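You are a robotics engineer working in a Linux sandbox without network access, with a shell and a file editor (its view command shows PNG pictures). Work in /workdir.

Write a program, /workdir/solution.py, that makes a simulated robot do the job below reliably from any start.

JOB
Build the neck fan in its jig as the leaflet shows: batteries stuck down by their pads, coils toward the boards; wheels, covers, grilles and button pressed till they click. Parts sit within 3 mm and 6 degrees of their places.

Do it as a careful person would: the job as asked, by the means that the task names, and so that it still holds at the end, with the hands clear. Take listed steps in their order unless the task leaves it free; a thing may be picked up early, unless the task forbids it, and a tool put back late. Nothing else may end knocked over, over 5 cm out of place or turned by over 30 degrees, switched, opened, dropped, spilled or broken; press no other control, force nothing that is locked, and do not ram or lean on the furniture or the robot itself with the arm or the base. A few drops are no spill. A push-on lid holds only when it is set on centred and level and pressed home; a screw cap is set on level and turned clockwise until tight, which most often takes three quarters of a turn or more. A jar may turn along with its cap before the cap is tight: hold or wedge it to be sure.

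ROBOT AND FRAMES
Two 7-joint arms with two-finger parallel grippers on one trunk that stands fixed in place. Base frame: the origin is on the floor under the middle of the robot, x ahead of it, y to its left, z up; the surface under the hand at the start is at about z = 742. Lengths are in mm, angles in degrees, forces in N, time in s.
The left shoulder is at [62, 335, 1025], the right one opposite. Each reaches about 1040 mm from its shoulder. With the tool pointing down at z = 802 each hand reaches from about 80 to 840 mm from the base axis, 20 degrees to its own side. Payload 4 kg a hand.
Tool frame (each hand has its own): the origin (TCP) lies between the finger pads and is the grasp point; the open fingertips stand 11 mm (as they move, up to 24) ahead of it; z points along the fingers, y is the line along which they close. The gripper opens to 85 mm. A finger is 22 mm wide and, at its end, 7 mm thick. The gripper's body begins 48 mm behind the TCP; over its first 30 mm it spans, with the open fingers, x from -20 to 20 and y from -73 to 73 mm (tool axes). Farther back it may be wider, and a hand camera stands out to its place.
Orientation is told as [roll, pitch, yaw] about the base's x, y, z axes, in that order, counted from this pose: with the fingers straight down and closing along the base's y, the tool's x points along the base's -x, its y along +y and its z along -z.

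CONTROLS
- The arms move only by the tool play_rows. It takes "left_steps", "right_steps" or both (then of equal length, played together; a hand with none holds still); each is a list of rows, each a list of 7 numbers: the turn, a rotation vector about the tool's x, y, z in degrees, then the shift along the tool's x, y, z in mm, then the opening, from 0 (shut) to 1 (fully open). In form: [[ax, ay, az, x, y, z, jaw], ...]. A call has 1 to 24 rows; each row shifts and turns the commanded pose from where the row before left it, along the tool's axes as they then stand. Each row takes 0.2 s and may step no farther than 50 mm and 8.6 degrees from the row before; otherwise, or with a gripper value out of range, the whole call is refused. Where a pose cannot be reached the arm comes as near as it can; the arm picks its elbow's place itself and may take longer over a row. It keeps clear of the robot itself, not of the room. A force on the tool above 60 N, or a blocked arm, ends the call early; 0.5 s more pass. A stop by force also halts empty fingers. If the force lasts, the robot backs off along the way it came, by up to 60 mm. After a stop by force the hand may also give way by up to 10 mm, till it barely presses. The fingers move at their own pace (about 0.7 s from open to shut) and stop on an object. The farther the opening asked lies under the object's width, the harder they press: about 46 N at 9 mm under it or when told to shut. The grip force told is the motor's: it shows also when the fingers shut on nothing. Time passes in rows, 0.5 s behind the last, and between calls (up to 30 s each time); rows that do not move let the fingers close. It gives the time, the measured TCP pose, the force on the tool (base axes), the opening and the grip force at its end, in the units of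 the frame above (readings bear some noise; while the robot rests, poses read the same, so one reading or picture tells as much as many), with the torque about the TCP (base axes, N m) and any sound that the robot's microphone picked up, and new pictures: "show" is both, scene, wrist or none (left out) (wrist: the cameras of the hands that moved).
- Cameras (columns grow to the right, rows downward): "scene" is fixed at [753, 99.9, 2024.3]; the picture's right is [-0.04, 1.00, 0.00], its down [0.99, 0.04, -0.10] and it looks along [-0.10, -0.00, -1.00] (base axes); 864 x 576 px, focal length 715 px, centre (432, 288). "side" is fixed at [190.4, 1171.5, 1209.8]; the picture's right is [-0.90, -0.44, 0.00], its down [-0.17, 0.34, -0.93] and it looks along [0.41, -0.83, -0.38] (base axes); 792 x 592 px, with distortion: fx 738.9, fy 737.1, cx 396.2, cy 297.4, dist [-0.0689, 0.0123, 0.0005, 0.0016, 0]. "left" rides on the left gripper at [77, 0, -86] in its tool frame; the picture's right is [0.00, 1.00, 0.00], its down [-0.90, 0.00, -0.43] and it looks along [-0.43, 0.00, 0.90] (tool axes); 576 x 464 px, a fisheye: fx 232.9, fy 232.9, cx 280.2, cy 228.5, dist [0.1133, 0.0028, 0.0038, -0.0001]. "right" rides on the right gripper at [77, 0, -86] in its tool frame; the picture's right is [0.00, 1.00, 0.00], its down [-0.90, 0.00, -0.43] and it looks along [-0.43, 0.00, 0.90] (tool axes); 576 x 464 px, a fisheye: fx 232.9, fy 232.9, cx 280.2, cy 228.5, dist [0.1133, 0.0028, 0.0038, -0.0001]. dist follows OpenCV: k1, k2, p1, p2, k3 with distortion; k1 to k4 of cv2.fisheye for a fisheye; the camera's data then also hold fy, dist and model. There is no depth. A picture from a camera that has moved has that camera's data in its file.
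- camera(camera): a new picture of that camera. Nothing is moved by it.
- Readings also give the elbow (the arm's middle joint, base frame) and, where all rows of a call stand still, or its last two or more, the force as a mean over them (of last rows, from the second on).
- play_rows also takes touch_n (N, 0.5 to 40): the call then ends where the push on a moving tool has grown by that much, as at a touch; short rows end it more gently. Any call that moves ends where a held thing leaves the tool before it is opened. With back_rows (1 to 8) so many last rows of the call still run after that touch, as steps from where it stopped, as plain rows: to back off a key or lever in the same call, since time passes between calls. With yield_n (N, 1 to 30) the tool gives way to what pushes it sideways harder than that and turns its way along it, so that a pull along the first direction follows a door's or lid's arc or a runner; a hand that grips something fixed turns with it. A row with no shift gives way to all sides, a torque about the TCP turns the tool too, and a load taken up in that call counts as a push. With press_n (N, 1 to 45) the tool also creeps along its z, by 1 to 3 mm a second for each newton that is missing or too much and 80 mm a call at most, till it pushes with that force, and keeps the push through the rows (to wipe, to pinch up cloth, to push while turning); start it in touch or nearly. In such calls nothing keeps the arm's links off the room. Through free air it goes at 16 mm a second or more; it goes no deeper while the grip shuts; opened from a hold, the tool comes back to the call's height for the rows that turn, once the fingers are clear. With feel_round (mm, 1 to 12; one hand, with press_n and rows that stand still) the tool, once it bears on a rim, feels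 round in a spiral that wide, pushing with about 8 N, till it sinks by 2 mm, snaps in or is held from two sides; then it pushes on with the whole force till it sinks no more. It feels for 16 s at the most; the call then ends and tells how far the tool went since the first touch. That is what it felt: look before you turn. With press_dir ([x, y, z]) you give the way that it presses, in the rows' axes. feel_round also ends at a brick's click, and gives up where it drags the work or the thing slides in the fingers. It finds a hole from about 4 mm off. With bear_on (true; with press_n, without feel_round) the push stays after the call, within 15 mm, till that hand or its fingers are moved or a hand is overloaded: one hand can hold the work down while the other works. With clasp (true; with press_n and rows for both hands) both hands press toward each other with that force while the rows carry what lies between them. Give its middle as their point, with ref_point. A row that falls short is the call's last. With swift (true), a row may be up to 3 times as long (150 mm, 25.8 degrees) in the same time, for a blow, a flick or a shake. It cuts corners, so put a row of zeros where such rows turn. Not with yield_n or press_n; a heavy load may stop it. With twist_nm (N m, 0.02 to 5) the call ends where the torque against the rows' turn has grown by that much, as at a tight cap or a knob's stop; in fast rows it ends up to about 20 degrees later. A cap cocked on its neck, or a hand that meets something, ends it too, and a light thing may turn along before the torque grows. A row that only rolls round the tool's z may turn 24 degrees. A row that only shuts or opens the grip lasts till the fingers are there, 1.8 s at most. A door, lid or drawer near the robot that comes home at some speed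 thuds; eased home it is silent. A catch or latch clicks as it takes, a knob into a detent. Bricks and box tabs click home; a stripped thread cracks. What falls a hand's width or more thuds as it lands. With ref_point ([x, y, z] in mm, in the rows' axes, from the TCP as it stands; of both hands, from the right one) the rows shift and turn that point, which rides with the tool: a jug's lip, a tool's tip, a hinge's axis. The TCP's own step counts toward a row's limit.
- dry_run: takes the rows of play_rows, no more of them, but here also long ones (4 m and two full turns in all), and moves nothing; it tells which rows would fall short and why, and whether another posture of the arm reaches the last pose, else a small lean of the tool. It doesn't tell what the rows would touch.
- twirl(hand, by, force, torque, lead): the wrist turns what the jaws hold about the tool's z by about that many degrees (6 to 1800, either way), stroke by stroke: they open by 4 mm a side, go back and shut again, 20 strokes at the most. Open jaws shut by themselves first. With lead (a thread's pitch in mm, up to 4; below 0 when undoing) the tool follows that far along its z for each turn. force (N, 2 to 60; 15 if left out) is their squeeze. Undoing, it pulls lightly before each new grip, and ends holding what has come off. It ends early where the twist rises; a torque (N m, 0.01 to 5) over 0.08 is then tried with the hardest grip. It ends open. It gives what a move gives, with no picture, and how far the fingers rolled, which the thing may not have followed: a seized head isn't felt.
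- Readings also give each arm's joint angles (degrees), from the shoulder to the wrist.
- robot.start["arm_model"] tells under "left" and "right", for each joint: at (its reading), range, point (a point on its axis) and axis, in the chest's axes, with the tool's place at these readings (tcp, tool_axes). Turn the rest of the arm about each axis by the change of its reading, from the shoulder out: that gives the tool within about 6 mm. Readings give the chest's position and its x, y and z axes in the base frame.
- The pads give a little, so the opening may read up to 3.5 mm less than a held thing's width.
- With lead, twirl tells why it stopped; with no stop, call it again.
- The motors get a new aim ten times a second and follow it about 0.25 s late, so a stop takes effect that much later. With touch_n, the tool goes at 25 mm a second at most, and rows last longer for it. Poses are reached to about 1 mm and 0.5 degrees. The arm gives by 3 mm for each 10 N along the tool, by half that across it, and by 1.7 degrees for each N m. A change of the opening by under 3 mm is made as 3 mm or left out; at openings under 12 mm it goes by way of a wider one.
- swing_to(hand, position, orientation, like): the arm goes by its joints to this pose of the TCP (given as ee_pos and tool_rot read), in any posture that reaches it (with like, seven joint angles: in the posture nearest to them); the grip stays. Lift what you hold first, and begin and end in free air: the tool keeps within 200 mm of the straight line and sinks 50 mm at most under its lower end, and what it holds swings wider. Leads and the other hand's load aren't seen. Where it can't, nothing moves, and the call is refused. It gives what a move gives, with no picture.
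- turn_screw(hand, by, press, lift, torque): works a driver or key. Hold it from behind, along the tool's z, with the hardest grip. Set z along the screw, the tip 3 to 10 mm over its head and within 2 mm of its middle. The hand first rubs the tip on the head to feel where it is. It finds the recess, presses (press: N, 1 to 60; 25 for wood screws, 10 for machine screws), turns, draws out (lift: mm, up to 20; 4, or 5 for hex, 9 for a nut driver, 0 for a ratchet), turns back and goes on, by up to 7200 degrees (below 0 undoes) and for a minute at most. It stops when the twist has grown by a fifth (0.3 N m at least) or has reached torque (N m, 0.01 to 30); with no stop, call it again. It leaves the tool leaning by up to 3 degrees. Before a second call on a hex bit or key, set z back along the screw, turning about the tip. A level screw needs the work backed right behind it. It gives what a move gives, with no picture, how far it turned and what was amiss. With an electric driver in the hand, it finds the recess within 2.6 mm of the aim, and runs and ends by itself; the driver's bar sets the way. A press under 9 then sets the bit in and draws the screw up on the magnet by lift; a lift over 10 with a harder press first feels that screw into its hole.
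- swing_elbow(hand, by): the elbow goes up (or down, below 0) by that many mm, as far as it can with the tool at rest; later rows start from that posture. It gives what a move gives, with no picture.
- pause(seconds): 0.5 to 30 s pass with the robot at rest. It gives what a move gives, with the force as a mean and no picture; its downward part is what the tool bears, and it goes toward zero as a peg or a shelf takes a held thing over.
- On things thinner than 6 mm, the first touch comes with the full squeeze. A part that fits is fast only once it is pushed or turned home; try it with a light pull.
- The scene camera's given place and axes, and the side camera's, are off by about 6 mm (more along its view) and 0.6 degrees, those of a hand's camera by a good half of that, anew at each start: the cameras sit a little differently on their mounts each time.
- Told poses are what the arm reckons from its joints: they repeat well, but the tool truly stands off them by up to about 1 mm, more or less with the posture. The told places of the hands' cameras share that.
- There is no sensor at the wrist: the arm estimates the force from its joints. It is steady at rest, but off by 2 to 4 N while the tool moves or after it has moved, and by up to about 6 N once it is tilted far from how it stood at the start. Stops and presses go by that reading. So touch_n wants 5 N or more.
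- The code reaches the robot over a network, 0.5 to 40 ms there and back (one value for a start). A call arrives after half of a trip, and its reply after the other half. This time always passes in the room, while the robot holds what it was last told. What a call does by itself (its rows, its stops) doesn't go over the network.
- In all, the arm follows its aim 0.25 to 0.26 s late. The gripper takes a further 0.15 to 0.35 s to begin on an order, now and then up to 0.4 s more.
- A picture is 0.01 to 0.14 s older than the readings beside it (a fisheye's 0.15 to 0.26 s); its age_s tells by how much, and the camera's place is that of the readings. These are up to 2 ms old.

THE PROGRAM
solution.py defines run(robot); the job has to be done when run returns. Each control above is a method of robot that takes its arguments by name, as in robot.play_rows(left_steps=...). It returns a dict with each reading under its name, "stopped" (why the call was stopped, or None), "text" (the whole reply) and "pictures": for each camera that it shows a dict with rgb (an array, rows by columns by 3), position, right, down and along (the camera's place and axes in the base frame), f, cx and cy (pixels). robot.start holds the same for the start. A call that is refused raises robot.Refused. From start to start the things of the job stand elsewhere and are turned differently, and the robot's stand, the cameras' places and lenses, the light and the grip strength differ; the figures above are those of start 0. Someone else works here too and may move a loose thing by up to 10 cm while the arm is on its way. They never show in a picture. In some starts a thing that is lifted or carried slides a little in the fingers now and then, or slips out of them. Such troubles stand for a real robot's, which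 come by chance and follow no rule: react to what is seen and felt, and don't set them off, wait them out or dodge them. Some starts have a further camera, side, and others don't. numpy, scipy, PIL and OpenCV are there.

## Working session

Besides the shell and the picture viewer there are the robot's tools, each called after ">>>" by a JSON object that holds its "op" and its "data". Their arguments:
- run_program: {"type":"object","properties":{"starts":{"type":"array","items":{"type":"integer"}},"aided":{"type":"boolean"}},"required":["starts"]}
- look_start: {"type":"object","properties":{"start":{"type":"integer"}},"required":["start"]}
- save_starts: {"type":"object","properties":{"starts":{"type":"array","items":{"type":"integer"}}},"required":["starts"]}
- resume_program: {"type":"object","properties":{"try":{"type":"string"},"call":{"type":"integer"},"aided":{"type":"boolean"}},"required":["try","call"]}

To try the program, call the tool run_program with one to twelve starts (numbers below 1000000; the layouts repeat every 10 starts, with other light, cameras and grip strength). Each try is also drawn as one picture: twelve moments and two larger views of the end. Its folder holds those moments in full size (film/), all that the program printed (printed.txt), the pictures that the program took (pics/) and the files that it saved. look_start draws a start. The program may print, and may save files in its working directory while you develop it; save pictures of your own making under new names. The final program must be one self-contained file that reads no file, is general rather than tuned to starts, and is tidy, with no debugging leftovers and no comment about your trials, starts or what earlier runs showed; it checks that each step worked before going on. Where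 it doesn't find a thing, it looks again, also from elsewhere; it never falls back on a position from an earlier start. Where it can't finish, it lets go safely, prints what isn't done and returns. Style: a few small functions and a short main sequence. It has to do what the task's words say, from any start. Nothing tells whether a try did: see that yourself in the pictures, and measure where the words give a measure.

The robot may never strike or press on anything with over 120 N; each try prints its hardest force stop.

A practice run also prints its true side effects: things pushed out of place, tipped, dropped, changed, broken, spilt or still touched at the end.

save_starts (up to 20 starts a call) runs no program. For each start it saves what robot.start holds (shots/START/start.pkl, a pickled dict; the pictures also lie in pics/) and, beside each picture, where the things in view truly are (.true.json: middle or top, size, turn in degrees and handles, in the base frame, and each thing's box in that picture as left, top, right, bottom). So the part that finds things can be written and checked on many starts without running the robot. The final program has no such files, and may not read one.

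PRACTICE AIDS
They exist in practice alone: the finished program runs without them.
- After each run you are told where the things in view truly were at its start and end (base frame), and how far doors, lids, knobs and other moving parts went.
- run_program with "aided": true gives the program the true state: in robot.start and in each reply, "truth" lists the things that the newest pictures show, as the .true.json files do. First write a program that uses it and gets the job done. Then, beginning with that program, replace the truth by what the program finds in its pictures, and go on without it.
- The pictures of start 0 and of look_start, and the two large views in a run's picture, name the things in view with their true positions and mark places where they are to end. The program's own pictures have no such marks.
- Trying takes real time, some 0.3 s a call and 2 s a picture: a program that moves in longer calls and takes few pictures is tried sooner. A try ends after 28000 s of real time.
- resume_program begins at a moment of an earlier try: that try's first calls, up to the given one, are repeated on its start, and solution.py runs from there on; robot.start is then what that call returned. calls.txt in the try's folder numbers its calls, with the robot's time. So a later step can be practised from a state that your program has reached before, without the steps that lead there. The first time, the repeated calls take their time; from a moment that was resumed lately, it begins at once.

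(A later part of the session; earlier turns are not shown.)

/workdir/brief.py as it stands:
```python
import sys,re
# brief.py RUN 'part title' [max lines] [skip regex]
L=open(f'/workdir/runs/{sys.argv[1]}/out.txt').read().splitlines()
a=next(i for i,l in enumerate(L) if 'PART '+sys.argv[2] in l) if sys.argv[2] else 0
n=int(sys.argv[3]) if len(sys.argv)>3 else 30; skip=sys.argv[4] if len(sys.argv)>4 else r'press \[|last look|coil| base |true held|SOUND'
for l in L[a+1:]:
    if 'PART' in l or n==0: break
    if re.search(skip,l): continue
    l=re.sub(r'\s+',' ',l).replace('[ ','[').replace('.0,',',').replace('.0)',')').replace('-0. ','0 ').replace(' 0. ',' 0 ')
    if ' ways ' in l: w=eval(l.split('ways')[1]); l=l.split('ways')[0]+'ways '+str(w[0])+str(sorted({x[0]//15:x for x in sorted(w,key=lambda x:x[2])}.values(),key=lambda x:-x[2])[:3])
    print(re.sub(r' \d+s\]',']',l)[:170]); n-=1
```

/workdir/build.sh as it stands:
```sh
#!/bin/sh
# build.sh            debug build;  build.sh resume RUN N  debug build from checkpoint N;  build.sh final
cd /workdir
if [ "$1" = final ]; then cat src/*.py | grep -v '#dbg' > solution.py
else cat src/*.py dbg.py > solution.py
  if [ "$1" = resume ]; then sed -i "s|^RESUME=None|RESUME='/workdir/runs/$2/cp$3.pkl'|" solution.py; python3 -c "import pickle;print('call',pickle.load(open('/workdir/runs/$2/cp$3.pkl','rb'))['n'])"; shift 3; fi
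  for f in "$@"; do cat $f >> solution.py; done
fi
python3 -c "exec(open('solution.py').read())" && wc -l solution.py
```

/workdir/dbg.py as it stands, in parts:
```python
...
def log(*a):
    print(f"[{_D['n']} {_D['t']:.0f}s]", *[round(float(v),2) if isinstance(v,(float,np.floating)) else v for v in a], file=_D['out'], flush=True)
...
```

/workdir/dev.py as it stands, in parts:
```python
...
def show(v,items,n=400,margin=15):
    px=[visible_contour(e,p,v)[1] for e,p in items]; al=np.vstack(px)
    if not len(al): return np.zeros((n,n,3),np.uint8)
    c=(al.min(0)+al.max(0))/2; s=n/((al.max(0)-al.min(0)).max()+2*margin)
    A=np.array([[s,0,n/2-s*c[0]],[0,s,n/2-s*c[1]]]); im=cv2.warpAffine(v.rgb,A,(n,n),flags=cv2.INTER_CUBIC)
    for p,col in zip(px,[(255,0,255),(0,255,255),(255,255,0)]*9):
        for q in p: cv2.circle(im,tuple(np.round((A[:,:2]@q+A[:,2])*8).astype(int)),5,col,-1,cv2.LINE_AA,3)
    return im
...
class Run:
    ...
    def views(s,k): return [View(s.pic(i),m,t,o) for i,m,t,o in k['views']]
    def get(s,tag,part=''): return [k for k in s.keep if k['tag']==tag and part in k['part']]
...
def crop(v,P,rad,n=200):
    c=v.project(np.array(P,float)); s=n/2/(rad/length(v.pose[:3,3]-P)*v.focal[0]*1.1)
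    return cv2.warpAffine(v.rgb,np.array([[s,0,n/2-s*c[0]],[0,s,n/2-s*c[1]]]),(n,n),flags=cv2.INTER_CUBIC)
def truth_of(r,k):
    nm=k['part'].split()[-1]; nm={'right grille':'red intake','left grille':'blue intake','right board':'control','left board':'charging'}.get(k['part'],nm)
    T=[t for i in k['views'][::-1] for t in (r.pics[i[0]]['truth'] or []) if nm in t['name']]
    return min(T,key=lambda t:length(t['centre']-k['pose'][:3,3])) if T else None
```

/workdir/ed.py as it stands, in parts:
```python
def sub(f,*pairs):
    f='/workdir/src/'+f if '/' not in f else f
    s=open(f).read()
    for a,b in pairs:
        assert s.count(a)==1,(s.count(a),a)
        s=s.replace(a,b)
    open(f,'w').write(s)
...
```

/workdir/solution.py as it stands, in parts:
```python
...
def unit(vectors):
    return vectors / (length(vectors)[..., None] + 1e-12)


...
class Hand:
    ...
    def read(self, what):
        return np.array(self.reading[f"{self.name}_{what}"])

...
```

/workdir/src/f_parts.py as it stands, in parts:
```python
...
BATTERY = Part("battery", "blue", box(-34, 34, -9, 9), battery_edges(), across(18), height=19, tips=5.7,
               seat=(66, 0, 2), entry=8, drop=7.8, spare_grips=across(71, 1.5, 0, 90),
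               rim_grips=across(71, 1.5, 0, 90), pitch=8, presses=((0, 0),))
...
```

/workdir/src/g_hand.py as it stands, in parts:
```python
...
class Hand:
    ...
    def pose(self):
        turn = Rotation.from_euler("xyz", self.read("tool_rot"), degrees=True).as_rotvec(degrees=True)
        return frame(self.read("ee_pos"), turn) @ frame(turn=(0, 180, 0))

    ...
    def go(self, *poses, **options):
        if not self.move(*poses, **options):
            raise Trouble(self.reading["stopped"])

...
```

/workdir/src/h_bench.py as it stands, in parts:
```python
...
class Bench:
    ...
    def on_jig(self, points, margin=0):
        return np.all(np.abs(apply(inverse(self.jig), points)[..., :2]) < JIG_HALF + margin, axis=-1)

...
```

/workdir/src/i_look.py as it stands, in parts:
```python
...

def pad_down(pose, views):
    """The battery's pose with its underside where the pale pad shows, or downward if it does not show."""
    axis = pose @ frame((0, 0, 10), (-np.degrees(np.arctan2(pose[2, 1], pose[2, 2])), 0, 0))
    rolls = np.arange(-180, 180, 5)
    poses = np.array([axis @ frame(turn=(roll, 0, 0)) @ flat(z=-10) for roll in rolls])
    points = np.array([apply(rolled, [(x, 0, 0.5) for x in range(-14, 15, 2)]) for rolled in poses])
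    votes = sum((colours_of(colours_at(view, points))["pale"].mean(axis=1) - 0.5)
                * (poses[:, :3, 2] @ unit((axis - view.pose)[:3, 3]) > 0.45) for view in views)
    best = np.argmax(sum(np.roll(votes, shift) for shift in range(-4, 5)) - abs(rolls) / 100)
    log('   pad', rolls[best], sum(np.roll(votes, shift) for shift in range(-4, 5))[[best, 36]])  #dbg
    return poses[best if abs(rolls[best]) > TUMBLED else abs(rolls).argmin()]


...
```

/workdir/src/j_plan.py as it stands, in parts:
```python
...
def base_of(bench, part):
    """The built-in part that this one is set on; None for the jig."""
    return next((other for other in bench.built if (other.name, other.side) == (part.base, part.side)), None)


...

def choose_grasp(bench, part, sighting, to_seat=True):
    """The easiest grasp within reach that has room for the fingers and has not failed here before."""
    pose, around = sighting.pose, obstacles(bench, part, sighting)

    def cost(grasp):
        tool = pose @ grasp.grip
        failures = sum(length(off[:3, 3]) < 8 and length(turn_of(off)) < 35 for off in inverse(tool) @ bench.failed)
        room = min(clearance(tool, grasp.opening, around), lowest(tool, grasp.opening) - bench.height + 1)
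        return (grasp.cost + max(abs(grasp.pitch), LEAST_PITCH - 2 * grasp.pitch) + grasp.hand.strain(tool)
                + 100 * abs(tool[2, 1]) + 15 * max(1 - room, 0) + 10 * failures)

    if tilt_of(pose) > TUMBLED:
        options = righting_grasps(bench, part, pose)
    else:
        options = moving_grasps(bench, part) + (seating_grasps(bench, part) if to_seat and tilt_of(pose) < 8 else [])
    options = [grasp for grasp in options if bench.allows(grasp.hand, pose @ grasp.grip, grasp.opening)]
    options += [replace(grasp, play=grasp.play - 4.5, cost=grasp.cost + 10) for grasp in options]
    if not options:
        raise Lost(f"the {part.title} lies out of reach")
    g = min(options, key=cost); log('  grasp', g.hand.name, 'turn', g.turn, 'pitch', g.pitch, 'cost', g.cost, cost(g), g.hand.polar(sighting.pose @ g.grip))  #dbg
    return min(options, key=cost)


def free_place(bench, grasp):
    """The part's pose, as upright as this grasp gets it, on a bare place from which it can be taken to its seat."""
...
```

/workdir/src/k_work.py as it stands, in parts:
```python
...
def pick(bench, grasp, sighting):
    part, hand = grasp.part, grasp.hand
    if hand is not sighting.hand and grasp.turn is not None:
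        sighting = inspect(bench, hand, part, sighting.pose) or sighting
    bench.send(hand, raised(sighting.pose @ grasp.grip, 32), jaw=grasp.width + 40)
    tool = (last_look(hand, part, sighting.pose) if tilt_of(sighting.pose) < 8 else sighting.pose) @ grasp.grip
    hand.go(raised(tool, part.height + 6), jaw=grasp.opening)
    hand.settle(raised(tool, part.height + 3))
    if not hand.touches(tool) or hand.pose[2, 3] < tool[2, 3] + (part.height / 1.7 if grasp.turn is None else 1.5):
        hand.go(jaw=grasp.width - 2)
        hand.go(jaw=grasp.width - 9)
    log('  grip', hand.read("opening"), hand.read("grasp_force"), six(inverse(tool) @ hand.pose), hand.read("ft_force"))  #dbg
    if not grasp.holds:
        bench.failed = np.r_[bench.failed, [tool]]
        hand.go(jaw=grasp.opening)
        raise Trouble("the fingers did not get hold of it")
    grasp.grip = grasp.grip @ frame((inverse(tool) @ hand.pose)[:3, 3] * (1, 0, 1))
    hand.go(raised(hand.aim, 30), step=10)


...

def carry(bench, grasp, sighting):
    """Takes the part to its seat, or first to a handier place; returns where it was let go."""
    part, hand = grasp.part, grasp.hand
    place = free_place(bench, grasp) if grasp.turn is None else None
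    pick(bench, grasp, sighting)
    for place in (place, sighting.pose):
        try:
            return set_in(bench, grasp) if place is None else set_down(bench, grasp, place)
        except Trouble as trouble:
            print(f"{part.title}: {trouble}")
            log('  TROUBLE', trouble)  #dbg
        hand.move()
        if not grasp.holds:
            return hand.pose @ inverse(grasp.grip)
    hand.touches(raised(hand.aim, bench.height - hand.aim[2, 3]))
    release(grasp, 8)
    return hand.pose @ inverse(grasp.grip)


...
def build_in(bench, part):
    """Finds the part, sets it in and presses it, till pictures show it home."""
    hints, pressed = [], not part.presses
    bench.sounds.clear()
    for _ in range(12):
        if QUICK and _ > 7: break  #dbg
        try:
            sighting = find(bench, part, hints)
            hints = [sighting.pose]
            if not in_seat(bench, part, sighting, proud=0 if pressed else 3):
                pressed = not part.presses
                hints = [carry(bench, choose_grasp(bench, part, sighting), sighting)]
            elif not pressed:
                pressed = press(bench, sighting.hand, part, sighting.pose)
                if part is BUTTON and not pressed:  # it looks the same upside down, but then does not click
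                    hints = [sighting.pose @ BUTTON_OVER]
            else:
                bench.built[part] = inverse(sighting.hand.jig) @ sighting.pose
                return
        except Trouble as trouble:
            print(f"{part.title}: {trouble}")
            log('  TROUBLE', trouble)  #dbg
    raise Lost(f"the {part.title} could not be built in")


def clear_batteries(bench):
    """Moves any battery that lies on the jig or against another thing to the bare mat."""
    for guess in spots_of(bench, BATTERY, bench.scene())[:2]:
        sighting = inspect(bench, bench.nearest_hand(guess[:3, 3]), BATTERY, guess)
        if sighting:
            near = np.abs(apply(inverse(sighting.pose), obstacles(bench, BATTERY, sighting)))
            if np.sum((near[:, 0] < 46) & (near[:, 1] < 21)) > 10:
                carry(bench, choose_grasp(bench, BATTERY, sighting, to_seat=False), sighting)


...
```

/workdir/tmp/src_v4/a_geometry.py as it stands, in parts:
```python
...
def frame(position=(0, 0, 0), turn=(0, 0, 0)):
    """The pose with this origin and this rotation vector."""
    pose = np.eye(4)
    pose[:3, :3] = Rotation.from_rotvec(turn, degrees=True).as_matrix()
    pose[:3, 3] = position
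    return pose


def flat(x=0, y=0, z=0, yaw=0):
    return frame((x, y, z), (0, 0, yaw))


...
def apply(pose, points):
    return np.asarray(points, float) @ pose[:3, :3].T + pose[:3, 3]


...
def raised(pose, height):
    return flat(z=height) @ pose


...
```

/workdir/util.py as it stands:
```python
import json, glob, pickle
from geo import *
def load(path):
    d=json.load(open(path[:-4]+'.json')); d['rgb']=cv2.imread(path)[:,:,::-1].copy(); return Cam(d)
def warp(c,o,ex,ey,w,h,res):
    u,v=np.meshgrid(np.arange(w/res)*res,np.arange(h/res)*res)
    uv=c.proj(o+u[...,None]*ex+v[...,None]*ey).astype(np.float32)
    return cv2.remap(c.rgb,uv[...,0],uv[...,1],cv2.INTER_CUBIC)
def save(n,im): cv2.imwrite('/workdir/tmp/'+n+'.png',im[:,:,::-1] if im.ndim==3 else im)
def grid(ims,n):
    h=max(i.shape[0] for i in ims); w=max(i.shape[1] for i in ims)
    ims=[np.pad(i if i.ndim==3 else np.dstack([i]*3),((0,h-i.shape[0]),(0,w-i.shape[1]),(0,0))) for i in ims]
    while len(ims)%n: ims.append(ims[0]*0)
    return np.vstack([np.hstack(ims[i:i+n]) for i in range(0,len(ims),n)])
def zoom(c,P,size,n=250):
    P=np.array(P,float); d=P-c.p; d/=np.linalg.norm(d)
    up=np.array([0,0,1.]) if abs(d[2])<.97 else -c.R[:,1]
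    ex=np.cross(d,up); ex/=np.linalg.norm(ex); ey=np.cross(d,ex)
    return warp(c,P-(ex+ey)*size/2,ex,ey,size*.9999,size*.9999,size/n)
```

>>> {"op": "resume_program", "data": {"try": "012_start10", "call": 478, "aided": true}}

```text
start 10: the program ran to its end; ended at 1477 s after 308 calls; force stops 0; side effects: none; picture: runs/026_start10/film.png
truly, at the start (base frame, mm): left bare shell middle [642.0, 320.0, 756.0], turned -84.0 degrees; blower motor middle [472.0, 174.0, 751.0], turned 168.0 degrees; window plate middle [697.0, 605.0, 749.0], turned -142.0 degrees; padded battery middle [870.0, -160.0, 754.0], turned 140.0 degrees; charging board middle [853.0, 471.0, 749.0], turned -64.0 degrees; right bare shell middle [710.0, -54.0, 756.0], turned -84.0 degrees; blower motor middle [744.0, -303.0, 751.0], turned 34.0 degrees; window plate middle [596.0, -311.0, 749.0], turned 4.0 degrees; padded battery middle [707.0, -377.0, 754.0], turned 131.0 degrees; control board middle [735.0, -243.0, 749.0], turned -55.0 degrees; neck band middle [575.0, 408.0, 751.0], turned -163.0 degrees; blower wheel middle [594.0, 691.0, 751.0], turned -60.0 degrees; left shell cover middle [352.0, 285.0, 752.0], turned -170.0 degrees; blue intake grille middle [712.0, 412.0, 749.0], turned -76.0 degrees; blower wheel middle [958.0, -305.0, 751.0], turned 148.0 degrees; right shell cover middle [699.0, -154.0, 754.0], turned -89.0 degrees
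truly, at the end (base frame, mm): left bare shell middle [651.0, 200.0, 770.0], turned -84.0 degrees; blower motor middle [585.0, 192.0, 773.0], turned 163.0 degrees; window plate middle [591.0, 358.0, 749.0], turned 139.0 degrees; padded battery middle [652.0, 206.0, 770.0], turned 6.0 degrees; charging board middle [853.0, 471.0, 749.0], turned -64.0 degrees; right bare shell middle [664.0, 62.0, 768.0], turned -84.0 degrees; blower motor middle [595.0, 49.0, 765.0], turned 40.0 degrees; window plate middle [595.0, 49.0, 781.0], turned 6.0 degrees; padded battery middle [661.0, 56.0, 768.0], turned 5.0 degrees; control board middle [735.0, -243.0, 749.0], turned -55.0 degrees; neck band middle [575.0, 409.0, 751.0], turned -163.0 degrees; blower wheel middle [584.0, 193.0, 776.0], turned -134.0 degrees; left shell cover middle [352.0, 285.0, 752.0], turned -170.0 degrees; blue intake grille middle [712.0, 412.0, 749.0], turned -76.0 degrees; blower wheel middle [595.0, 49.0, 769.0], turned -138.0 degrees; right shell cover middle [699.0, -154.0, 754.0], turned -89.0 degrees
left battery: the fingers did not get hold of it
left battery: the fingers did not get hold of it
left battery: the fingers did not get hold of it
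left battery: the fingers did not get hold of it
left battery: the fingers did not get hold of it
left battery: the fingers did not get hold of it
Stopped: test over.
Not done: left battery, right board, left board, neck band, right cover, left cover, right button, right grille, left grille
```

```bash
cd /workdir && python3 brief.py 026_start10 'right battery' 40; echo; python3 brief.py 026_start10 'left battery' 40
```

```text
[480] spots right battery [(0.87, 710, -380, 745), (0.86, 872, -164, 745), (0.16, 726, -400, 745), (0.16, 854, -146, 745)]
[489] seen right battery right [708.18 -379.12 0.2 0 0 130.46] 1.0
[489] pad 0 [0. 0.]
[489] grasp right turn 0 pitch 8.0 cost 1.77 13.37 [-4.36 650.34 776.46 5.67 5.64 134.82]
[500] grip 18.0 42.7 [0. 0.82 0.39 0.09 0 0.07] [-0.4 0.5 3. ]
[505] held [0 0.33 0 0. -0.43 0.14 -0.01 -0.03] 1.0
[520] seen right battery left [659.04 55.87 13.73 0 0 4.92] 1.0
[520] pad 0 [0. 0.]
[520] CHECK right battery [-1.87 -0.2 -0.4 0 0 -1.33] rise -0.39 [-19.15 -75.09 1.93 0 0 -1.34]
[539] seen right battery left [659.2 55.51 14.21 0 0. 4.99] 1.0
[539] pad 0 [0. 0.]
[539] CHECK right battery [-1.89 -0.19 -0.13 0 0 -1.29] rise -0.13 [-19.04 -75.46 2.41 0 0 -1.27]

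[542] spots left battery [(0.87, 872, -164, 745), (0.85, 664, 54, 745), (0.18, 690, 56, 745), (0.18, 630, 54, 745)]
[552] seen left battery right [870.57 -161.36 0.41 0 0 140.1 ] 1.0
[552] pad 0 [0. 0.]
[552] grasp right turn None pitch 40.0 cost 46.0 90.48 [12.26 822.24 774.12 -31.59 -24.54 -52.16]
[564] grip 18.0 42.6 [0.53 0.03 -0.33 -0.2 -0.1 0.11] [1. -1.1 1.4]
[568] set down [472. 68. 745.27 0 0. 104.01] [-0.52 -0.85 0.1 ] [60.7 75.5 6.9 36.6 21.6 96.6 -136.1]
[579] seen left battery right [471.6 65.9 0.5 0 0 104.43] 1.0
[579] pad 0 [0. 0.]
[579] grasp left turn 0 pitch 0.0 cost 0.32 3.3 [-32.69 489.04 775.46 0 0 137.11]
[590] seen left battery left [471.41 67.26 0.55 0 0 104.54] 0.99
[590] pad 0 [0. 0.]
[599] grip 18.0 42.9 [0.68 0.26 -0.09 0.1 0.1 -0.15] [-0.4 -1. 0.4]
[603] held [0.08 -0.29 0 0. -0.77 -0.01 -0.01 -0.02] 0.93
[615] spots left battery [(0.73, 652, 204, 769), (0.71, 648, 204, 781), (0.48, 646, 204, 791), (0.22, 626, 201, 769)]
[615] seen left battery left [651.09 205.43 15.59 0 0 5.69] 0.8
[627] ways (11, 0.8, 249)[(9, 0.8, 251), (17, 0.8, 249)]
[627] any way [651.29 207.03 15.63 8.43 -1.67 5.91] tilt 8.59 0.8
[627] pad 115 [10.07 0 ]
[627] grasp left turn None pitch 75.0 cost 0 235.82 [-12.16 606.29 781.05 38.49 11. -71.45]
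[634] grip 79.2 0.2 [-9.93 -1.03 -12.58 -0.26 0.08 0.14] [-1.5 -4. 3.5]
[635] TROUBLE the fingers did not get hold of it
[644] spots left battery [(0.71, 648, 204, 781), (0.47, 647, 204, 791), (0.11, 653, 205, 769), (0.11, 622, 202, 781)]
[644] seen left battery left [650.54 205.56 15.65 0 0 -174.18] 0.81
[656] ways (4, 0.81, 258)[(2, 0.81, 259)]
[656] any way [650.72 206.84 15.54 -7.02 1.34 -174.17] tilt 7.14 0.81
[656] pad 110 [9.5 0 ]
[656] grasp left turn None pitch 70.0 cost 0 250.27 [-12.16 605.96 781.07 38.05 12.35 -72.02]
[664] grip 79.6 0.6 [-10.03 -0.17 -11.33 -0.39 -0.2 0.02] [-2.4 -2. 3.9]
[665] TROUBLE the fingers did not get hold of it
[674] spots left battery [(0.66, 648, 203, 781), (0.49, 646, 203, 791), (0.19, 654, 205, 769), (0.11, 622, 200, 781)]
[674] seen left battery left [650.56 205.38 15.49 0 0 5.71] 0.81
[686] ways (8, 0.84, 251)[(5, 0.84, 254), (19, 0.83, 249)]
[686] any way [650.7 206.38 15.54 5.02 -1.2 5.82] tilt 5.17 0.84
[686] pad 110 [10. 0.]
[686] grasp left turn None pitch -62.0 cost 0 258.72 [-12.36 606.64 780.54 45.63 14.89 108.07]
[693] grip 79.2 0.2 [11.48 0.5 -10.51 0.34 0 -0.13] [-2.5 -2.7 3.2]
[694] TROUBLE the fingers did not get hold of it
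[703] spots left battery [(0.68, 648, 204, 781), (0.49, 646, 204, 791), (0.25, 654, 205, 769), (0.12, 622, 201, 781)]
[703] seen left battery left [650.42 205.54 15.26 0 0 5.74] 0.8
[715] ways (7, 0.81, 263)[(4, 0.81, 266), (19, 0.8, 263)]
```

```bash
cd /workdir && python3 - <<'EOF'
from dev import *
r=Run('026_start10'); k=r.get('any','left battery')[0]; t=truth_of(r,k); print(t)
ims=[crop(v,apply(k['pose'],(0,0,10)),45,400) for v in r.views(k)]
k=r.get('seen','right battery')[-1]; ims+=[crop(v,apply(k['pose'],(0,0,10)),45,400) for v in r.views(k)[:1]]
save('t',grid(ims,4))
EOF
```

```text
{'name': 'padded battery', 'centre': [653.0, 206.0, 770.0], 'size': [71.0, 18.0, 19.0], 'yaw': 6.0, 'tilt': 90, 'foot_top_z': [760.0, 780.0]}
```

View /workdir/tmp/t.png

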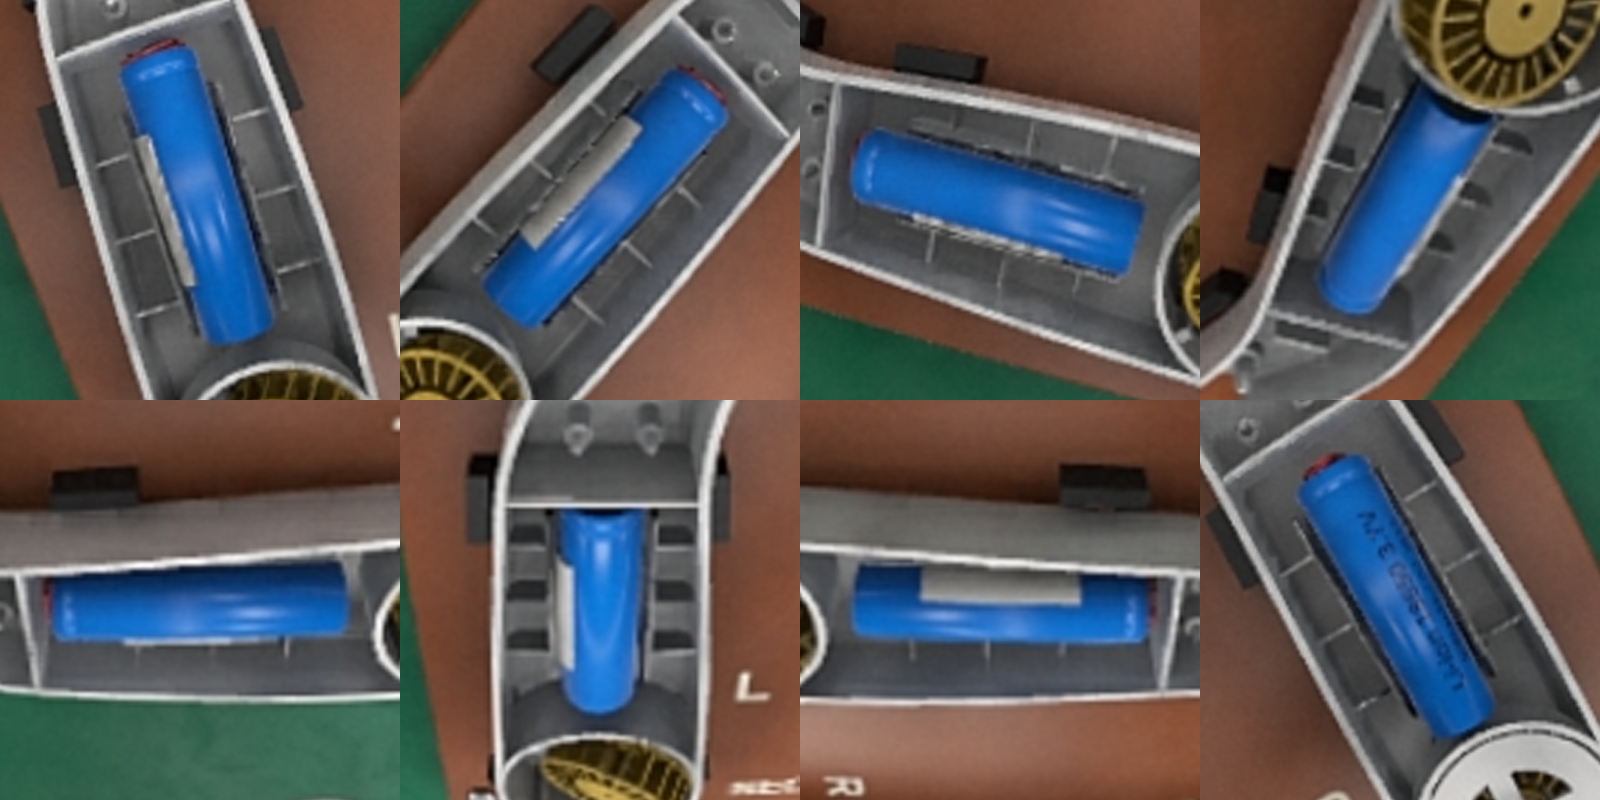

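```bash
cd /workdir && python3 - <<'EOF'
from ed import *
sub('i_look.py',('''def pad_down(pose, views):
    """The battery's pose with its underside where the pale pad shows, or downward if it does not show."""
    axis = pose @ frame((0, 0, 10), (-np.degrees(np.arctan2(pose[2, 1], pose[2, 2])), 0, 0))
    rolls = np.arange(-180, 180, 5)
    poses = np.array([axis @ frame(turn=(roll, 0, 0)) @ flat(z=-10) for roll in rolls])
    points = np.array([apply(rolled, [(x, 0, 0.5) for x in range(-14, 15, 2)]) for rolled in poses])
''','''def rolled(pose, roll=0):
    """The battery's pose if it lay in the same place, rolled this far from upright."""
    return pose @ frame((0, 0, 10), (roll - np.degrees(np.arctan2(pose[2, 1], pose[2, 2])), 0, 0)) @ flat(z=-10)


def pad_down(pose, views):
    """The battery's pose with its underside where the pale pad shows, or downward if it does not show."""
    rolls = np.arange(-180, 180, 5)
    poses = np.array([rolled(pose, roll) for roll in rolls])
    points = np.array([apply(pose, [(x, 0, 0.5) for x in range(-14, 15, 2)]) for pose in poses])
'''))
sub('j_plan.py',('''def choose_grasp(bench, part, sighting, to_seat=True):''','''def choose_grasp(bench, part, sighting, to_seat):'''),
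('''+ 100 * abs(tool[2, 1]) + 15 * max(1 - room, 0) + 10 * failures)''','''+ 100 * abs(tool[2, 1]) + (15 if grasp.turn is None else 25) * (max(1 - room, 0) + failures))'''))
sub('k_work.py',('''def carry(bench, grasp, sighting):
    """Takes the part to its seat, or first to a handier place; returns where it was let go."""
    part, hand = grasp.part, grasp.hand
    place = free_place(bench, grasp) if grasp.turn is None else None
''','''def carry(bench, part, sighting, to_seat=True):
    """Takes the part to its seat, or first to a handier place; returns where it was let go."""
    if part.name == "battery" and bench.on_jig(sighting.pose[:3, 3]):  # a shell has no room to take it by its ends
        sighting, to_seat = replace(sighting, pose=rolled(sighting.pose)), False
    grasp = choose_grasp(bench, part, sighting, to_seat)
    hand, place = grasp.hand, free_place(bench, grasp) if grasp.turn is None else None
'''),('carry(bench, choose_grasp(bench, part, sighting), sighting)','carry(bench, part, sighting)'),
('carry(bench, choose_grasp(bench, BATTERY, sighting, to_seat=False), sighting)','carry(bench, BATTERY, sighting, to_seat=False)'),
('part.height / 1.7 if','part.height - 4.5 if'))
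EOF
cat > tmp/off.py <<'EOF'
_lo=lower; _done=set(); _rng=np.random.default_rng()
def lower(hand,part,seated):
    if part.title in _done: return _lo(hand,part,seated)
    _done.add(part.title); a=_rng.uniform(0,6.28); d=np.array([np.cos(a),np.sin(a),0])*_rng.uniform(1,5)
    log('  FORCED OFF',d); hand.go(frame(hand.jig[:3,:3]@d)@raised(seated,part.entry+6))
_bi=build_in
def build_in(bench,part):
    if part.base!='jig' and not base_of(bench,part): return
    try: _bi(bench,part)
    except Lost as e: log('  LOST',e); print(e)
EOF
./build.sh tmp/off.py
```

```text
1424 solution.py
```

>>> {"op": "run_program", "data": {"starts": [30,24,26,27], "aided": true}}

```text
start 30: the program crashed; ended at 138 s after 62 calls; force stops 0; side effects: none; picture: runs/027_start30/film.png
truly, at the start (base frame, mm): left bare shell middle [642.0, 320.0, 759.0], turned -84.0 degrees; blower motor middle [472.0, 174.0, 755.0], turned 168.0 degrees; window plate middle [697.0, 605.0, 753.0], turned -142.0 degrees; padded battery middle [870.0, -159.0, 758.0], turned 140.0 degrees; charging board middle [853.0, 471.0, 753.0], turned -64.0 degrees; right bare shell middle [710.0, -54.0, 759.0], turned -84.0 degrees; blower motor middle [744.0, -302.0, 755.0], turned 34.0 degrees; window plate middle [596.0, -311.0, 753.0], turned 5.0 degrees; padded battery middle [708.0, -377.0, 758.0], turned 131.0 degrees; control board middle [735.0, -242.0, 753.0], turned -55.0 degrees; neck band middle [575.0, 409.0, 754.0], turned -163.0 degrees; blower wheel middle [594.0, 691.0, 754.0], turned -60.0 degrees; left shell cover middle [352.0, 285.0, 756.0], turned -170.0 degrees; blue intake grille middle [711.0, 413.0, 753.0], turned -76.0 degrees; blower wheel middle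 [958.0, -304.0, 754.0], turned 148.0 degrees; right shell cover middle [699.0, -154.0, 757.0], turned -89.0 degrees
truly, at the end (base frame, mm): left bare shell middle [642.0, 320.0, 759.0], turned -84.0 degrees; blower motor middle [472.0, 174.0, 755.0], turned 168.0 degrees; window plate middle [697.0, 605.0, 753.0], turned -142.0 degrees; padded battery middle [870.0, -159.0, 758.0], turned 140.0 degrees; charging board middle [853.0, 471.0, 753.0], turned -64.0 degrees; right bare shell middle [710.0, -54.0, 759.0], turned -84.0 degrees; blower motor middle [744.0, -302.0, 755.0], turned 34.0 degrees; window plate middle [596.0, -311.0, 753.0], turned 5.0 degrees; padded battery middle [708.0, -377.0, 758.0], turned 131.0 degrees; control board middle [735.0, -242.0, 753.0], turned -55.0 degrees; neck band middle [575.0, 409.0, 754.0], turned -163.0 degrees; blower wheel middle [594.0, 691.0, 754.0], turned -60.0 degrees; left shell cover middle [352.0, 285.0, 756.0], turned -170.0 degrees; blue intake grille middle [711.0, 413.0, 753.0], turned -76.0 degrees; blower wheel middle [958.0, -304.0, 754.0], turned 148.0 degrees; right shell cover middle [699.0, -154.0, 757.0], turned -89.0 degrees
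Traceback (most recent call last):
  File "solution.py", line 1411, in run
    try: _run(_Spy(robot))
         ~~~~^^^^^^^^^^^^^
  File "solution.py", line 1361, in run
    clear_batteries(bench)
    ~~~~~~~~~~~~~~~^^^^^^^
  File "solution.py", line 1350, in clear_batteries
    sighting = inspect(bench, bench.nearest_hand(guess[:3, 3]), BATTERY, guess)
  File "solution.py", line 976, in inspect
    return Sighting(pad_down(coil_forward(pose, views), views) if part.name == "battery" else pose, hand, views)
                    ~~~~~~~~^^^^^^^^^^^^^^^^^^^^^^^^^^^^^^^^^^
  File "solution.py", line 942, in pad_down
    votes = sum((colours_of(colours_at(view, points))["pale"].mean(axis=1) - 0.5)
  File "solution.py", line 943, in <genexpr>
    * (poses[:, :3, 2] @ unit((axis - view.pose)[:3, 3]) > 0.45) for view in views)
                               ^^^^
NameError: name 'axis' is not defined

start 24: the program crashed; ended at 133 s after 63 calls; force stops 0; side effects: none; picture: runs/027_start24/film.png
truly, at the start (base frame, mm): left bare shell middle [693.0, 178.0, 744.0], turned -105.0 degrees; blower motor middle [718.0, 533.0, 740.0], turned 18.0 degrees; window plate middle [498.0, 222.0, 738.0], turned -76.0 degrees; padded battery middle [549.0, -388.0, 743.0], turned 94.0 degrees; charging board middle [849.0, 156.0, 738.0], turned -44.0 degrees; right bare shell middle [447.0, -157.0, 744.0], turned -42.0 degrees; blower motor middle [612.0, -443.0, 740.0], turned 6.0 degrees; window plate middle [630.0, -333.0, 738.0], turned -86.0 degrees; padded battery middle [701.0, -329.0, 743.0], turned -101.0 degrees; control board middle [659.0, -402.0, 738.0], turned -71.0 degrees; neck band middle [844.0, 429.0, 739.0], turned -46.0 degrees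; blower wheel middle [371.0, 201.0, 739.0], turned 24.0 degrees; left shell cover middle [752.0, 292.0, 741.0], turned -97.0 degrees; blue intake grille middle [642.0, 422.0, 738.0], turned -158.0 degrees; blower wheel middle [517.0, -494.0, 739.0], turned 31.0 degrees; right shell cover middle [695.0, -200.0, 742.0], turned 62.0 degrees
truly, at the end (base frame, mm): left bare shell middle [693.0, 178.0, 744.0], turned -105.0 degrees; blower motor middle [718.0, 533.0, 740.0], turned 18.0 degrees; window plate middle [498.0, 222.0, 738.0], turned -76.0 degrees; padded battery middle [549.0, -388.0, 743.0], turned 94.0 degrees; charging board middle [849.0, 156.0, 738.0], turned -44.0 degrees; right bare shell middle [447.0, -157.0, 744.0], turned -42.0 degrees; blower motor middle [612.0, -443.0, 740.0], turned 6.0 degrees; window plate middle [630.0, -333.0, 738.0], turned -86.0 degrees; padded battery middle [701.0, -329.0, 743.0], turned -101.0 degrees; control board middle [659.0, -402.0, 738.0], turned -71.0 degrees; neck band middle [844.0, 429.0, 739.0], turned -46.0 degrees; blower wheel middle [371.0, 201.0, 739.0], turned 24.0 degrees; left shell cover middle [752.0, 292.0, 741.0], turned -97.0 degrees; blue intake grille middle [642.0, 422.0, 738.0], turned -158.0 degrees; blower wheel middle [517.0, -494.0, 739.0], turned 31.0 degrees; right shell cover middle [695.0, -200.0, 742.0], turned 62.0 degrees
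Traceback (most recent call last):
  File "solution.py", line 1411, in run
    try: _run(_Spy(robot))
         ~~~~^^^^^^^^^^^^^
  File "solution.py", line 1361, in run
    clear_batteries(bench)
    ~~~~~~~~~~~~~~~^^^^^^^
  File "solution.py", line 1350, in clear_batteries
    sighting = inspect(bench, bench.nearest_hand(guess[:3, 3]), BATTERY, guess)
  File "solution.py", line 976, in inspect
    return Sighting(pad_down(coil_forward(pose, views), views) if part.name == "battery" else pose, hand, views)
                    ~~~~~~~~^^^^^^^^^^^^^^^^^^^^^^^^^^^^^^^^^^
  File "solution.py", line 942, in pad_down
    votes = sum((colours_of(colours_at(view, points))["pale"].mean(axis=1) - 0.5)
  File "solution.py", line 943, in <genexpr>
    * (poses[:, :3, 2] @ unit((axis - view.pose)[:3, 3]) > 0.45) for view in views)
                               ^^^^
NameError: name 'axis' is not defined

start 26: the program crashed; ended at 133 s after 61 calls; force stops 0; side effects: none; picture: runs/027_start26/film.png
truly, at the start (base frame, mm): left bare shell middle [377.0, 144.0, 747.0], turned -173.0 degrees; blower motor middle [607.0, 438.0, 742.0], turned -70.0 degrees; window plate middle [495.0, 473.0, 740.0], turned -122.0 degrees; padded battery middle [577.0, -293.0, 745.0], turned -53.0 degrees; charging board middle [616.0, 625.0, 740.0], turned 22.0 degrees; right bare shell middle [618.0, 8.0, 747.0], turned -94.0 degrees; blower motor middle [748.0, -38.0, 742.0], turned -152.0 degrees; window plate middle [584.0, -187.0, 740.0], turned -174.0 degrees; padded battery middle [695.0, -340.0, 745.0], turned -39.0 degrees; control board middle [662.0, -167.0, 740.0], turned -150.0 degrees; neck band middle [870.0, 635.0, 742.0], turned -24.0 degrees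; blower wheel middle [514.0, 689.0, 742.0], turned -16.0 degrees; left shell cover middle [389.0, 586.0, 743.0], turned -75.0 degrees; blue intake grille middle [758.0, 562.0, 740.0], turned -173.0 degrees; blower wheel middle [557.0, -115.0, 742.0], turned -164.0 degrees; right shell cover middle [396.0, -126.0, 745.0], turned -38.0 degrees
truly, at the end (base frame, mm): left bare shell middle [377.0, 144.0, 747.0], turned -173.0 degrees; blower motor middle [607.0, 438.0, 742.0], turned -70.0 degrees; window plate middle [495.0, 473.0, 740.0], turned -122.0 degrees; padded battery middle [577.0, -293.0, 745.0], turned -53.0 degrees; charging board middle [616.0, 625.0, 740.0], turned 22.0 degrees; right bare shell middle [618.0, 8.0, 747.0], turned -94.0 degrees; blower motor middle [748.0, -38.0, 742.0], turned -152.0 degrees; window plate middle [584.0, -187.0, 740.0], turned -174.0 degrees; padded battery middle [695.0, -340.0, 745.0], turned -39.0 degrees; control board middle [662.0, -167.0, 740.0], turned -150.0 degrees; neck band middle [870.0, 635.0, 742.0], turned -24.0 degrees; blower wheel middle [514.0, 689.0, 742.0], turned -16.0 degrees; left shell cover middle [389.0, 586.0, 743.0], turned -75.0 degrees; blue intake grille middle [758.0, 562.0, 740.0], turned -173.0 degrees; blower wheel middle [557.0, -115.0, 742.0], turned -164.0 degrees; right shell cover middle [396.0, -126.0, 745.0], turned -38.0 degrees
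Traceback (most recent call last):
  File "solution.py", line 1411, in run
    try: _run(_Spy(robot))
         ~~~~^^^^^^^^^^^^^
  File "solution.py", line 1361, in run
    clear_batteries(bench)
    ~~~~~~~~~~~~~~~^^^^^^^
  File "solution.py", line 1350, in clear_batteries
    sighting = inspect(bench, bench.nearest_hand(guess[:3, 3]), BATTERY, guess)
  File "solution.py", line 976, in inspect
    return Sighting(pad_down(coil_forward(pose, views), views) if part.name == "battery" else pose, hand, views)
                    ~~~~~~~~^^^^^^^^^^^^^^^^^^^^^^^^^^^^^^^^^^
  File "solution.py", line 942, in pad_down
    votes = sum((colours_of(colours_at(view, points))["pale"].mean(axis=1) - 0.5)
  File "solution.py", line 943, in <genexpr>
    * (poses[:, :3, 2] @ unit((axis - view.pose)[:3, 3]) > 0.45) for view in views)
                               ^^^^
NameError: name 'axis' is not defined

start 27: the program crashed; ended at 133 s after 63 calls; force stops 0; side effects: none; picture: runs/027_start27/film.png
truly, at the start (base frame, mm): left bare shell middle [560.0, 189.0, 743.0], turned 100.0 degrees; blower motor middle [493.0, 486.0, 739.0], turned -47.0 degrees; window plate middle [641.0, 476.0, 737.0], turned 3.0 degrees; padded battery middle [466.0, -243.0, 742.0], turned -165.0 degrees; charging board middle [523.0, 422.0, 737.0], turned 10.0 degrees; right bare shell middle [499.0, -471.0, 743.0], turned -143.0 degrees; blower motor middle [825.0, -302.0, 739.0], turned 23.0 degrees; window plate middle [565.0, -323.0, 737.0], turned -100.0 degrees; padded battery middle [806.0, -484.0, 742.0], turned 108.0 degrees; control board middle [688.0, -434.0, 737.0], turned 110.0 degrees; neck band middle [905.0, 474.0, 738.0], turned -133.0 degrees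; blower wheel middle [728.0, 276.0, 739.0], turned 109.0 degrees; left shell cover middle [580.0, 324.0, 740.0], turned -69.0 degrees; blue intake grille middle [765.0, 422.0, 737.0], turned -68.0 degrees; blower wheel middle [419.0, 48.0, 739.0], turned 110.0 degrees; right shell cover middle [702.0, -204.0, 741.0], turned 157.0 degrees
truly, at the end (base frame, mm): left bare shell middle [560.0, 189.0, 743.0], turned 100.0 degrees; blower motor middle [493.0, 486.0, 739.0], turned -47.0 degrees; window plate middle [641.0, 476.0, 737.0], turned 3.0 degrees; padded battery middle [466.0, -243.0, 742.0], turned -165.0 degrees; charging board middle [523.0, 422.0, 737.0], turned 10.0 degrees; right bare shell middle [499.0, -471.0, 743.0], turned -143.0 degrees; blower motor middle [825.0, -302.0, 739.0], turned 23.0 degrees; window plate middle [565.0, -323.0, 737.0], turned -100.0 degrees; padded battery middle [806.0, -484.0, 742.0], turned 108.0 degrees; control board middle [688.0, -434.0, 737.0], turned 110.0 degrees; neck band middle [905.0, 474.0, 738.0], turned -133.0 degrees; blower wheel middle [728.0, 276.0, 739.0], turned 109.0 degrees; left shell cover middle [580.0, 324.0, 740.0], turned -69.0 degrees; blue intake grille middle [765.0, 422.0, 737.0], turned -68.0 degrees; blower wheel middle [419.0, 48.0, 739.0], turned 110.0 degrees; right shell cover middle [702.0, -204.0, 741.0], turned 157.0 degrees
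Traceback (most recent call last):
  File "solution.py", line 1411, in run
    try: _run(_Spy(robot))
         ~~~~^^^^^^^^^^^^^
  File "solution.py", line 1361, in run
    clear_batteries(bench)
    ~~~~~~~~~~~~~~~^^^^^^^
  File "solution.py", line 1350, in clear_batteries
    sighting = inspect(bench, bench.nearest_hand(guess[:3, 3]), BATTERY, guess)
  File "solution.py", line 976, in inspect
    return Sighting(pad_down(coil_forward(pose, views), views) if part.name == "battery" else pose, hand, views)
                    ~~~~~~~~^^^^^^^^^^^^^^^^^^^^^^^^^^^^^^^^^^
  File "solution.py", line 942, in pad_down
    votes = sum((colours_of(colours_at(view, points))["pale"].mean(axis=1) - 0.5)
  File "solution.py", line 943, in <genexpr>
    * (poses[:, :3, 2] @ unit((axis - view.pose)[:3, 3]) > 0.45) for view in views)
                               ^^^^
NameError: name 'axis' is not defined
```

```bash
cd /workdir && python3 - <<'EOF'
from ed import *
sub('i_look.py',('unit((axis - view.pose)[:3, 3])','unit((pose @ flat(z=10) - view.pose)[:3, 3])'),('apply(pose, [(x, 0, 0.5) for x in range(-14, 15, 2)]) for pose in poses','apply(each, [(x, 0, 0.5) for x in range(-14, 15, 2)]) for each in poses'))
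EOF
cat > lint.py <<'EOF'
import dis,builtins,types
src=open('/workdir/solution.py').read(); c=compile(src,'s','exec'); g={}; exec(c,g)
def walk(c):
    for i in dis.get_instructions(c):
        if i.opname=='LOAD_GLOBAL' and i.argval not in g and not hasattr(builtins,i.argval): print('UNDEFINED',i.argval,c.co_name)
    for k in c.co_consts:
        if isinstance(k,types.CodeType): walk(k)
walk(c)
EOF
sed -i 's|^python3 -c "exec.*|python3 lint.py \&\& wc -l solution.py|' build.sh; ./build.sh tmp/off.py
```

```text
1424 solution.py
```

>>> {"op": "run_program", "data": {"starts": [30,24,26], "aided": true}}

```text
start 30: the program ran to its end; ended at 2187 s after 1277 calls; force stops 0; side effects: none; picture: runs/028_start30/film.png
truly, at the start (base frame, mm): left bare shell middle [642.0, 320.0, 759.0], turned -84.0 degrees; blower motor middle [472.0, 174.0, 755.0], turned 168.0 degrees; window plate middle [697.0, 605.0, 753.0], turned -142.0 degrees; padded battery middle [870.0, -159.0, 758.0], turned 140.0 degrees; charging board middle [853.0, 471.0, 753.0], turned -64.0 degrees; right bare shell middle [710.0, -54.0, 759.0], turned -84.0 degrees; blower motor middle [744.0, -302.0, 755.0], turned 34.0 degrees; window plate middle [596.0, -311.0, 753.0], turned 5.0 degrees; padded battery middle [708.0, -377.0, 758.0], turned 131.0 degrees; control board middle [735.0, -242.0, 753.0], turned -55.0 degrees; neck band middle [575.0, 409.0, 754.0], turned -163.0 degrees; blower wheel middle [594.0, 691.0, 754.0], turned -60.0 degrees; left shell cover middle [352.0, 285.0, 756.0], turned -170.0 degrees; blue intake grille middle [711.0, 413.0, 753.0], turned -76.0 degrees; blower wheel middle [958.0, -304.0, 754.0], turned 148.0 degrees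; right shell cover middle [699.0, -154.0, 757.0], turned -89.0 degrees
truly, at the end (base frame, mm): left bare shell middle [648.0, 200.0, 771.0], turned -84.0 degrees; blower motor middle [579.0, 198.0, 769.0], turned -168.0 degrees; window plate middle [580.0, 198.0, 784.0], turned -84.0 degrees; padded battery middle [646.0, 207.0, 772.0], turned 6.0 degrees; charging board middle [702.0, 209.0, 775.0], turned -86.0 degrees; right bare shell middle [664.0, 62.0, 771.0], turned -84.0 degrees; blower motor middle [596.0, 50.0, 769.0], turned 40.0 degrees; window plate middle [596.0, 49.0, 784.0], turned 7.0 degrees; padded battery middle [661.0, 57.0, 772.0], turned 5.0 degrees; control board middle [719.0, 65.0, 775.0], turned -83.0 degrees; neck band middle [758.0, 142.0, 772.0], turned -83.0 degrees; blower wheel middle [579.0, 198.0, 772.0], turned -84.0 degrees; left shell cover middle [648.0, 200.0, 786.0], turned -83.0 degrees; blue intake grille middle [579.0, 198.0, 795.0], turned -129.0 degrees; blower wheel middle [596.0, 50.0, 772.0], turned 166.0 degrees; right shell cover middle [664.0, 62.0, 787.0], turned -85.0 degrees
left motor: it is no longer where it was
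The neck fan is built.

start 24: the program ran to its end; ended at 2090 s after 1218 calls; force stops 0; side effects: none; picture: runs/028_start24/film.png
truly, at the start (base frame, mm): left bare shell middle [693.0, 178.0, 744.0], turned -105.0 degrees; blower motor middle [718.0, 533.0, 740.0], turned 18.0 degrees; window plate middle [498.0, 222.0, 738.0], turned -76.0 degrees; padded battery middle [549.0, -388.0, 743.0], turned 94.0 degrees; charging board middle [849.0, 156.0, 738.0], turned -44.0 degrees; right bare shell middle [447.0, -157.0, 744.0], turned -42.0 degrees; blower motor middle [612.0, -443.0, 740.0], turned 6.0 degrees; window plate middle [630.0, -333.0, 738.0], turned -86.0 degrees; padded battery middle [701.0, -329.0, 743.0], turned -101.0 degrees; control board middle [659.0, -402.0, 738.0], turned -71.0 degrees; neck band middle [844.0, 429.0, 739.0], turned -46.0 degrees; blower wheel middle [371.0, 201.0, 739.0], turned 24.0 degrees; left shell cover middle [752.0, 292.0, 741.0], turned -97.0 degrees; blue intake grille middle [642.0, 422.0, 738.0], turned -158.0 degrees; blower wheel middle [517.0, -494.0, 739.0], turned 31.0 degrees; right shell cover middle [695.0, -200.0, 742.0], turned 62.0 degrees
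truly, at the end (base frame, mm): left bare shell middle [655.0, 52.0, 756.0], turned -93.0 degrees; blower motor middle [587.0, 60.0, 754.0], turned 0.0 degrees; window plate middle [587.0, 61.0, 769.0], turned -92.0 degrees; padded battery middle [646.0, -91.0, 757.0], turned -3.0 degrees; charging board middle [711.0, 52.0, 760.0], turned -93.0 degrees; right bare shell middle [648.0, -87.0, 756.0], turned -94.0 degrees; blower motor middle [578.0, -89.0, 754.0], turned 20.0 degrees; window plate middle [579.0, -88.0, 769.0], turned -96.0 degrees; padded battery middle [653.0, 59.0, 757.0], turned -3.0 degrees; control board middle [702.0, -93.0, 760.0], turned -94.0 degrees; neck band middle [754.0, -23.0, 757.0], turned -93.0 degrees; blower wheel middle [587.0, 60.0, 757.0], turned -35.0 degrees; left shell cover middle [655.0, 52.0, 771.0], turned -94.0 degrees; blue intake grille middle [587.0, 62.0, 780.0], turned -107.0 degrees; blower wheel middle [578.0, -89.0, 757.0], turned 41.0 degrees; right shell cover middle [648.0, -87.0, 772.0], turned -93.0 degrees
left shell: it slipped out of the fingers
left shell: it slipped out of the fingers
The neck fan is built.

start 26: the program ran to its end; ended at 2973 s after 1705 calls; force stops 0; side effects: none; picture: runs/028_start26/film.png
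truly, at the start (base frame, mm): left bare shell middle [377.0, 144.0, 747.0], turned -173.0 degrees; blower motor middle [607.0, 438.0, 742.0], turned -70.0 degrees; window plate middle [495.0, 473.0, 740.0], turned -122.0 degrees; padded battery middle [577.0, -293.0, 745.0], turned -53.0 degrees; charging board middle [616.0, 625.0, 740.0], turned 22.0 degrees; right bare shell middle [618.0, 8.0, 747.0], turned -94.0 degrees; blower motor middle [748.0, -38.0, 742.0], turned -152.0 degrees; window plate middle [584.0, -187.0, 740.0], turned -174.0 degrees; padded battery middle [695.0, -340.0, 745.0], turned -39.0 degrees; control board middle [662.0, -167.0, 740.0], turned -150.0 degrees; neck band middle [870.0, 635.0, 742.0], turned -24.0 degrees; blower wheel middle [514.0, 689.0, 742.0], turned -16.0 degrees; left shell cover middle [389.0, 586.0, 743.0], turned -75.0 degrees; blue intake grille middle [758.0, 562.0, 740.0], turned -173.0 degrees; blower wheel middle [557.0, -115.0, 742.0], turned -164.0 degrees; right shell cover middle [396.0, -126.0, 745.0], turned -38.0 degrees
truly, at the end (base frame, mm): left bare shell middle [610.0, 266.0, 759.0], turned -89.0 degrees; blower motor middle [541.0, 270.0, 756.0], turned -81.0 degrees; window plate middle [540.0, 270.0, 772.0], turned 178.0 degrees; padded battery middle [608.0, 271.0, 759.0], turned 0.0 degrees; charging board middle [665.0, 270.0, 762.0], turned -87.0 degrees; right bare shell middle [611.0, 127.0, 759.0], turned -89.0 degrees; blower motor middle [543.0, 120.0, 756.0], turned 176.0 degrees; window plate middle [543.0, 120.0, 772.0], turned -177.0 degrees; padded battery middle [610.0, 123.0, 759.0], turned 1.0 degrees; control board middle [685.0, 133.0, 760.0], turned -75.0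 degrees; neck band middle [713.0, 199.0, 761.0], turned -89.0 degrees; blower wheel middle [541.0, 270.0, 759.0], turned -63.0 degrees; left shell cover middle [610.0, 266.0, 773.0], turned -88.0 degrees; blue intake grille middle [540.0, 269.0, 782.0], turned 170.0 degrees; blower wheel middle [543.0, 120.0, 759.0], turned -114.0 degrees; right shell cover middle [611.0, 127.0, 775.0], turned -88.0 degrees
left shell: it is no longer where it was
right board: the fingers did not get hold of it
right board: the fingers did not get hold of it
right board: the fingers did not get hold of it
right board: the fingers did not get hold of it
right board: the fingers did not get hold of it
right board: the fingers did not get hold of it
the right board could not be built in
left board: it slipped out of the fingers
left board: it slid in the fingers
left board: it slipped out of the fingers
right button: the fingers did not get hold of it
right grille: it slipped out of the fingers
Not done: right board
```

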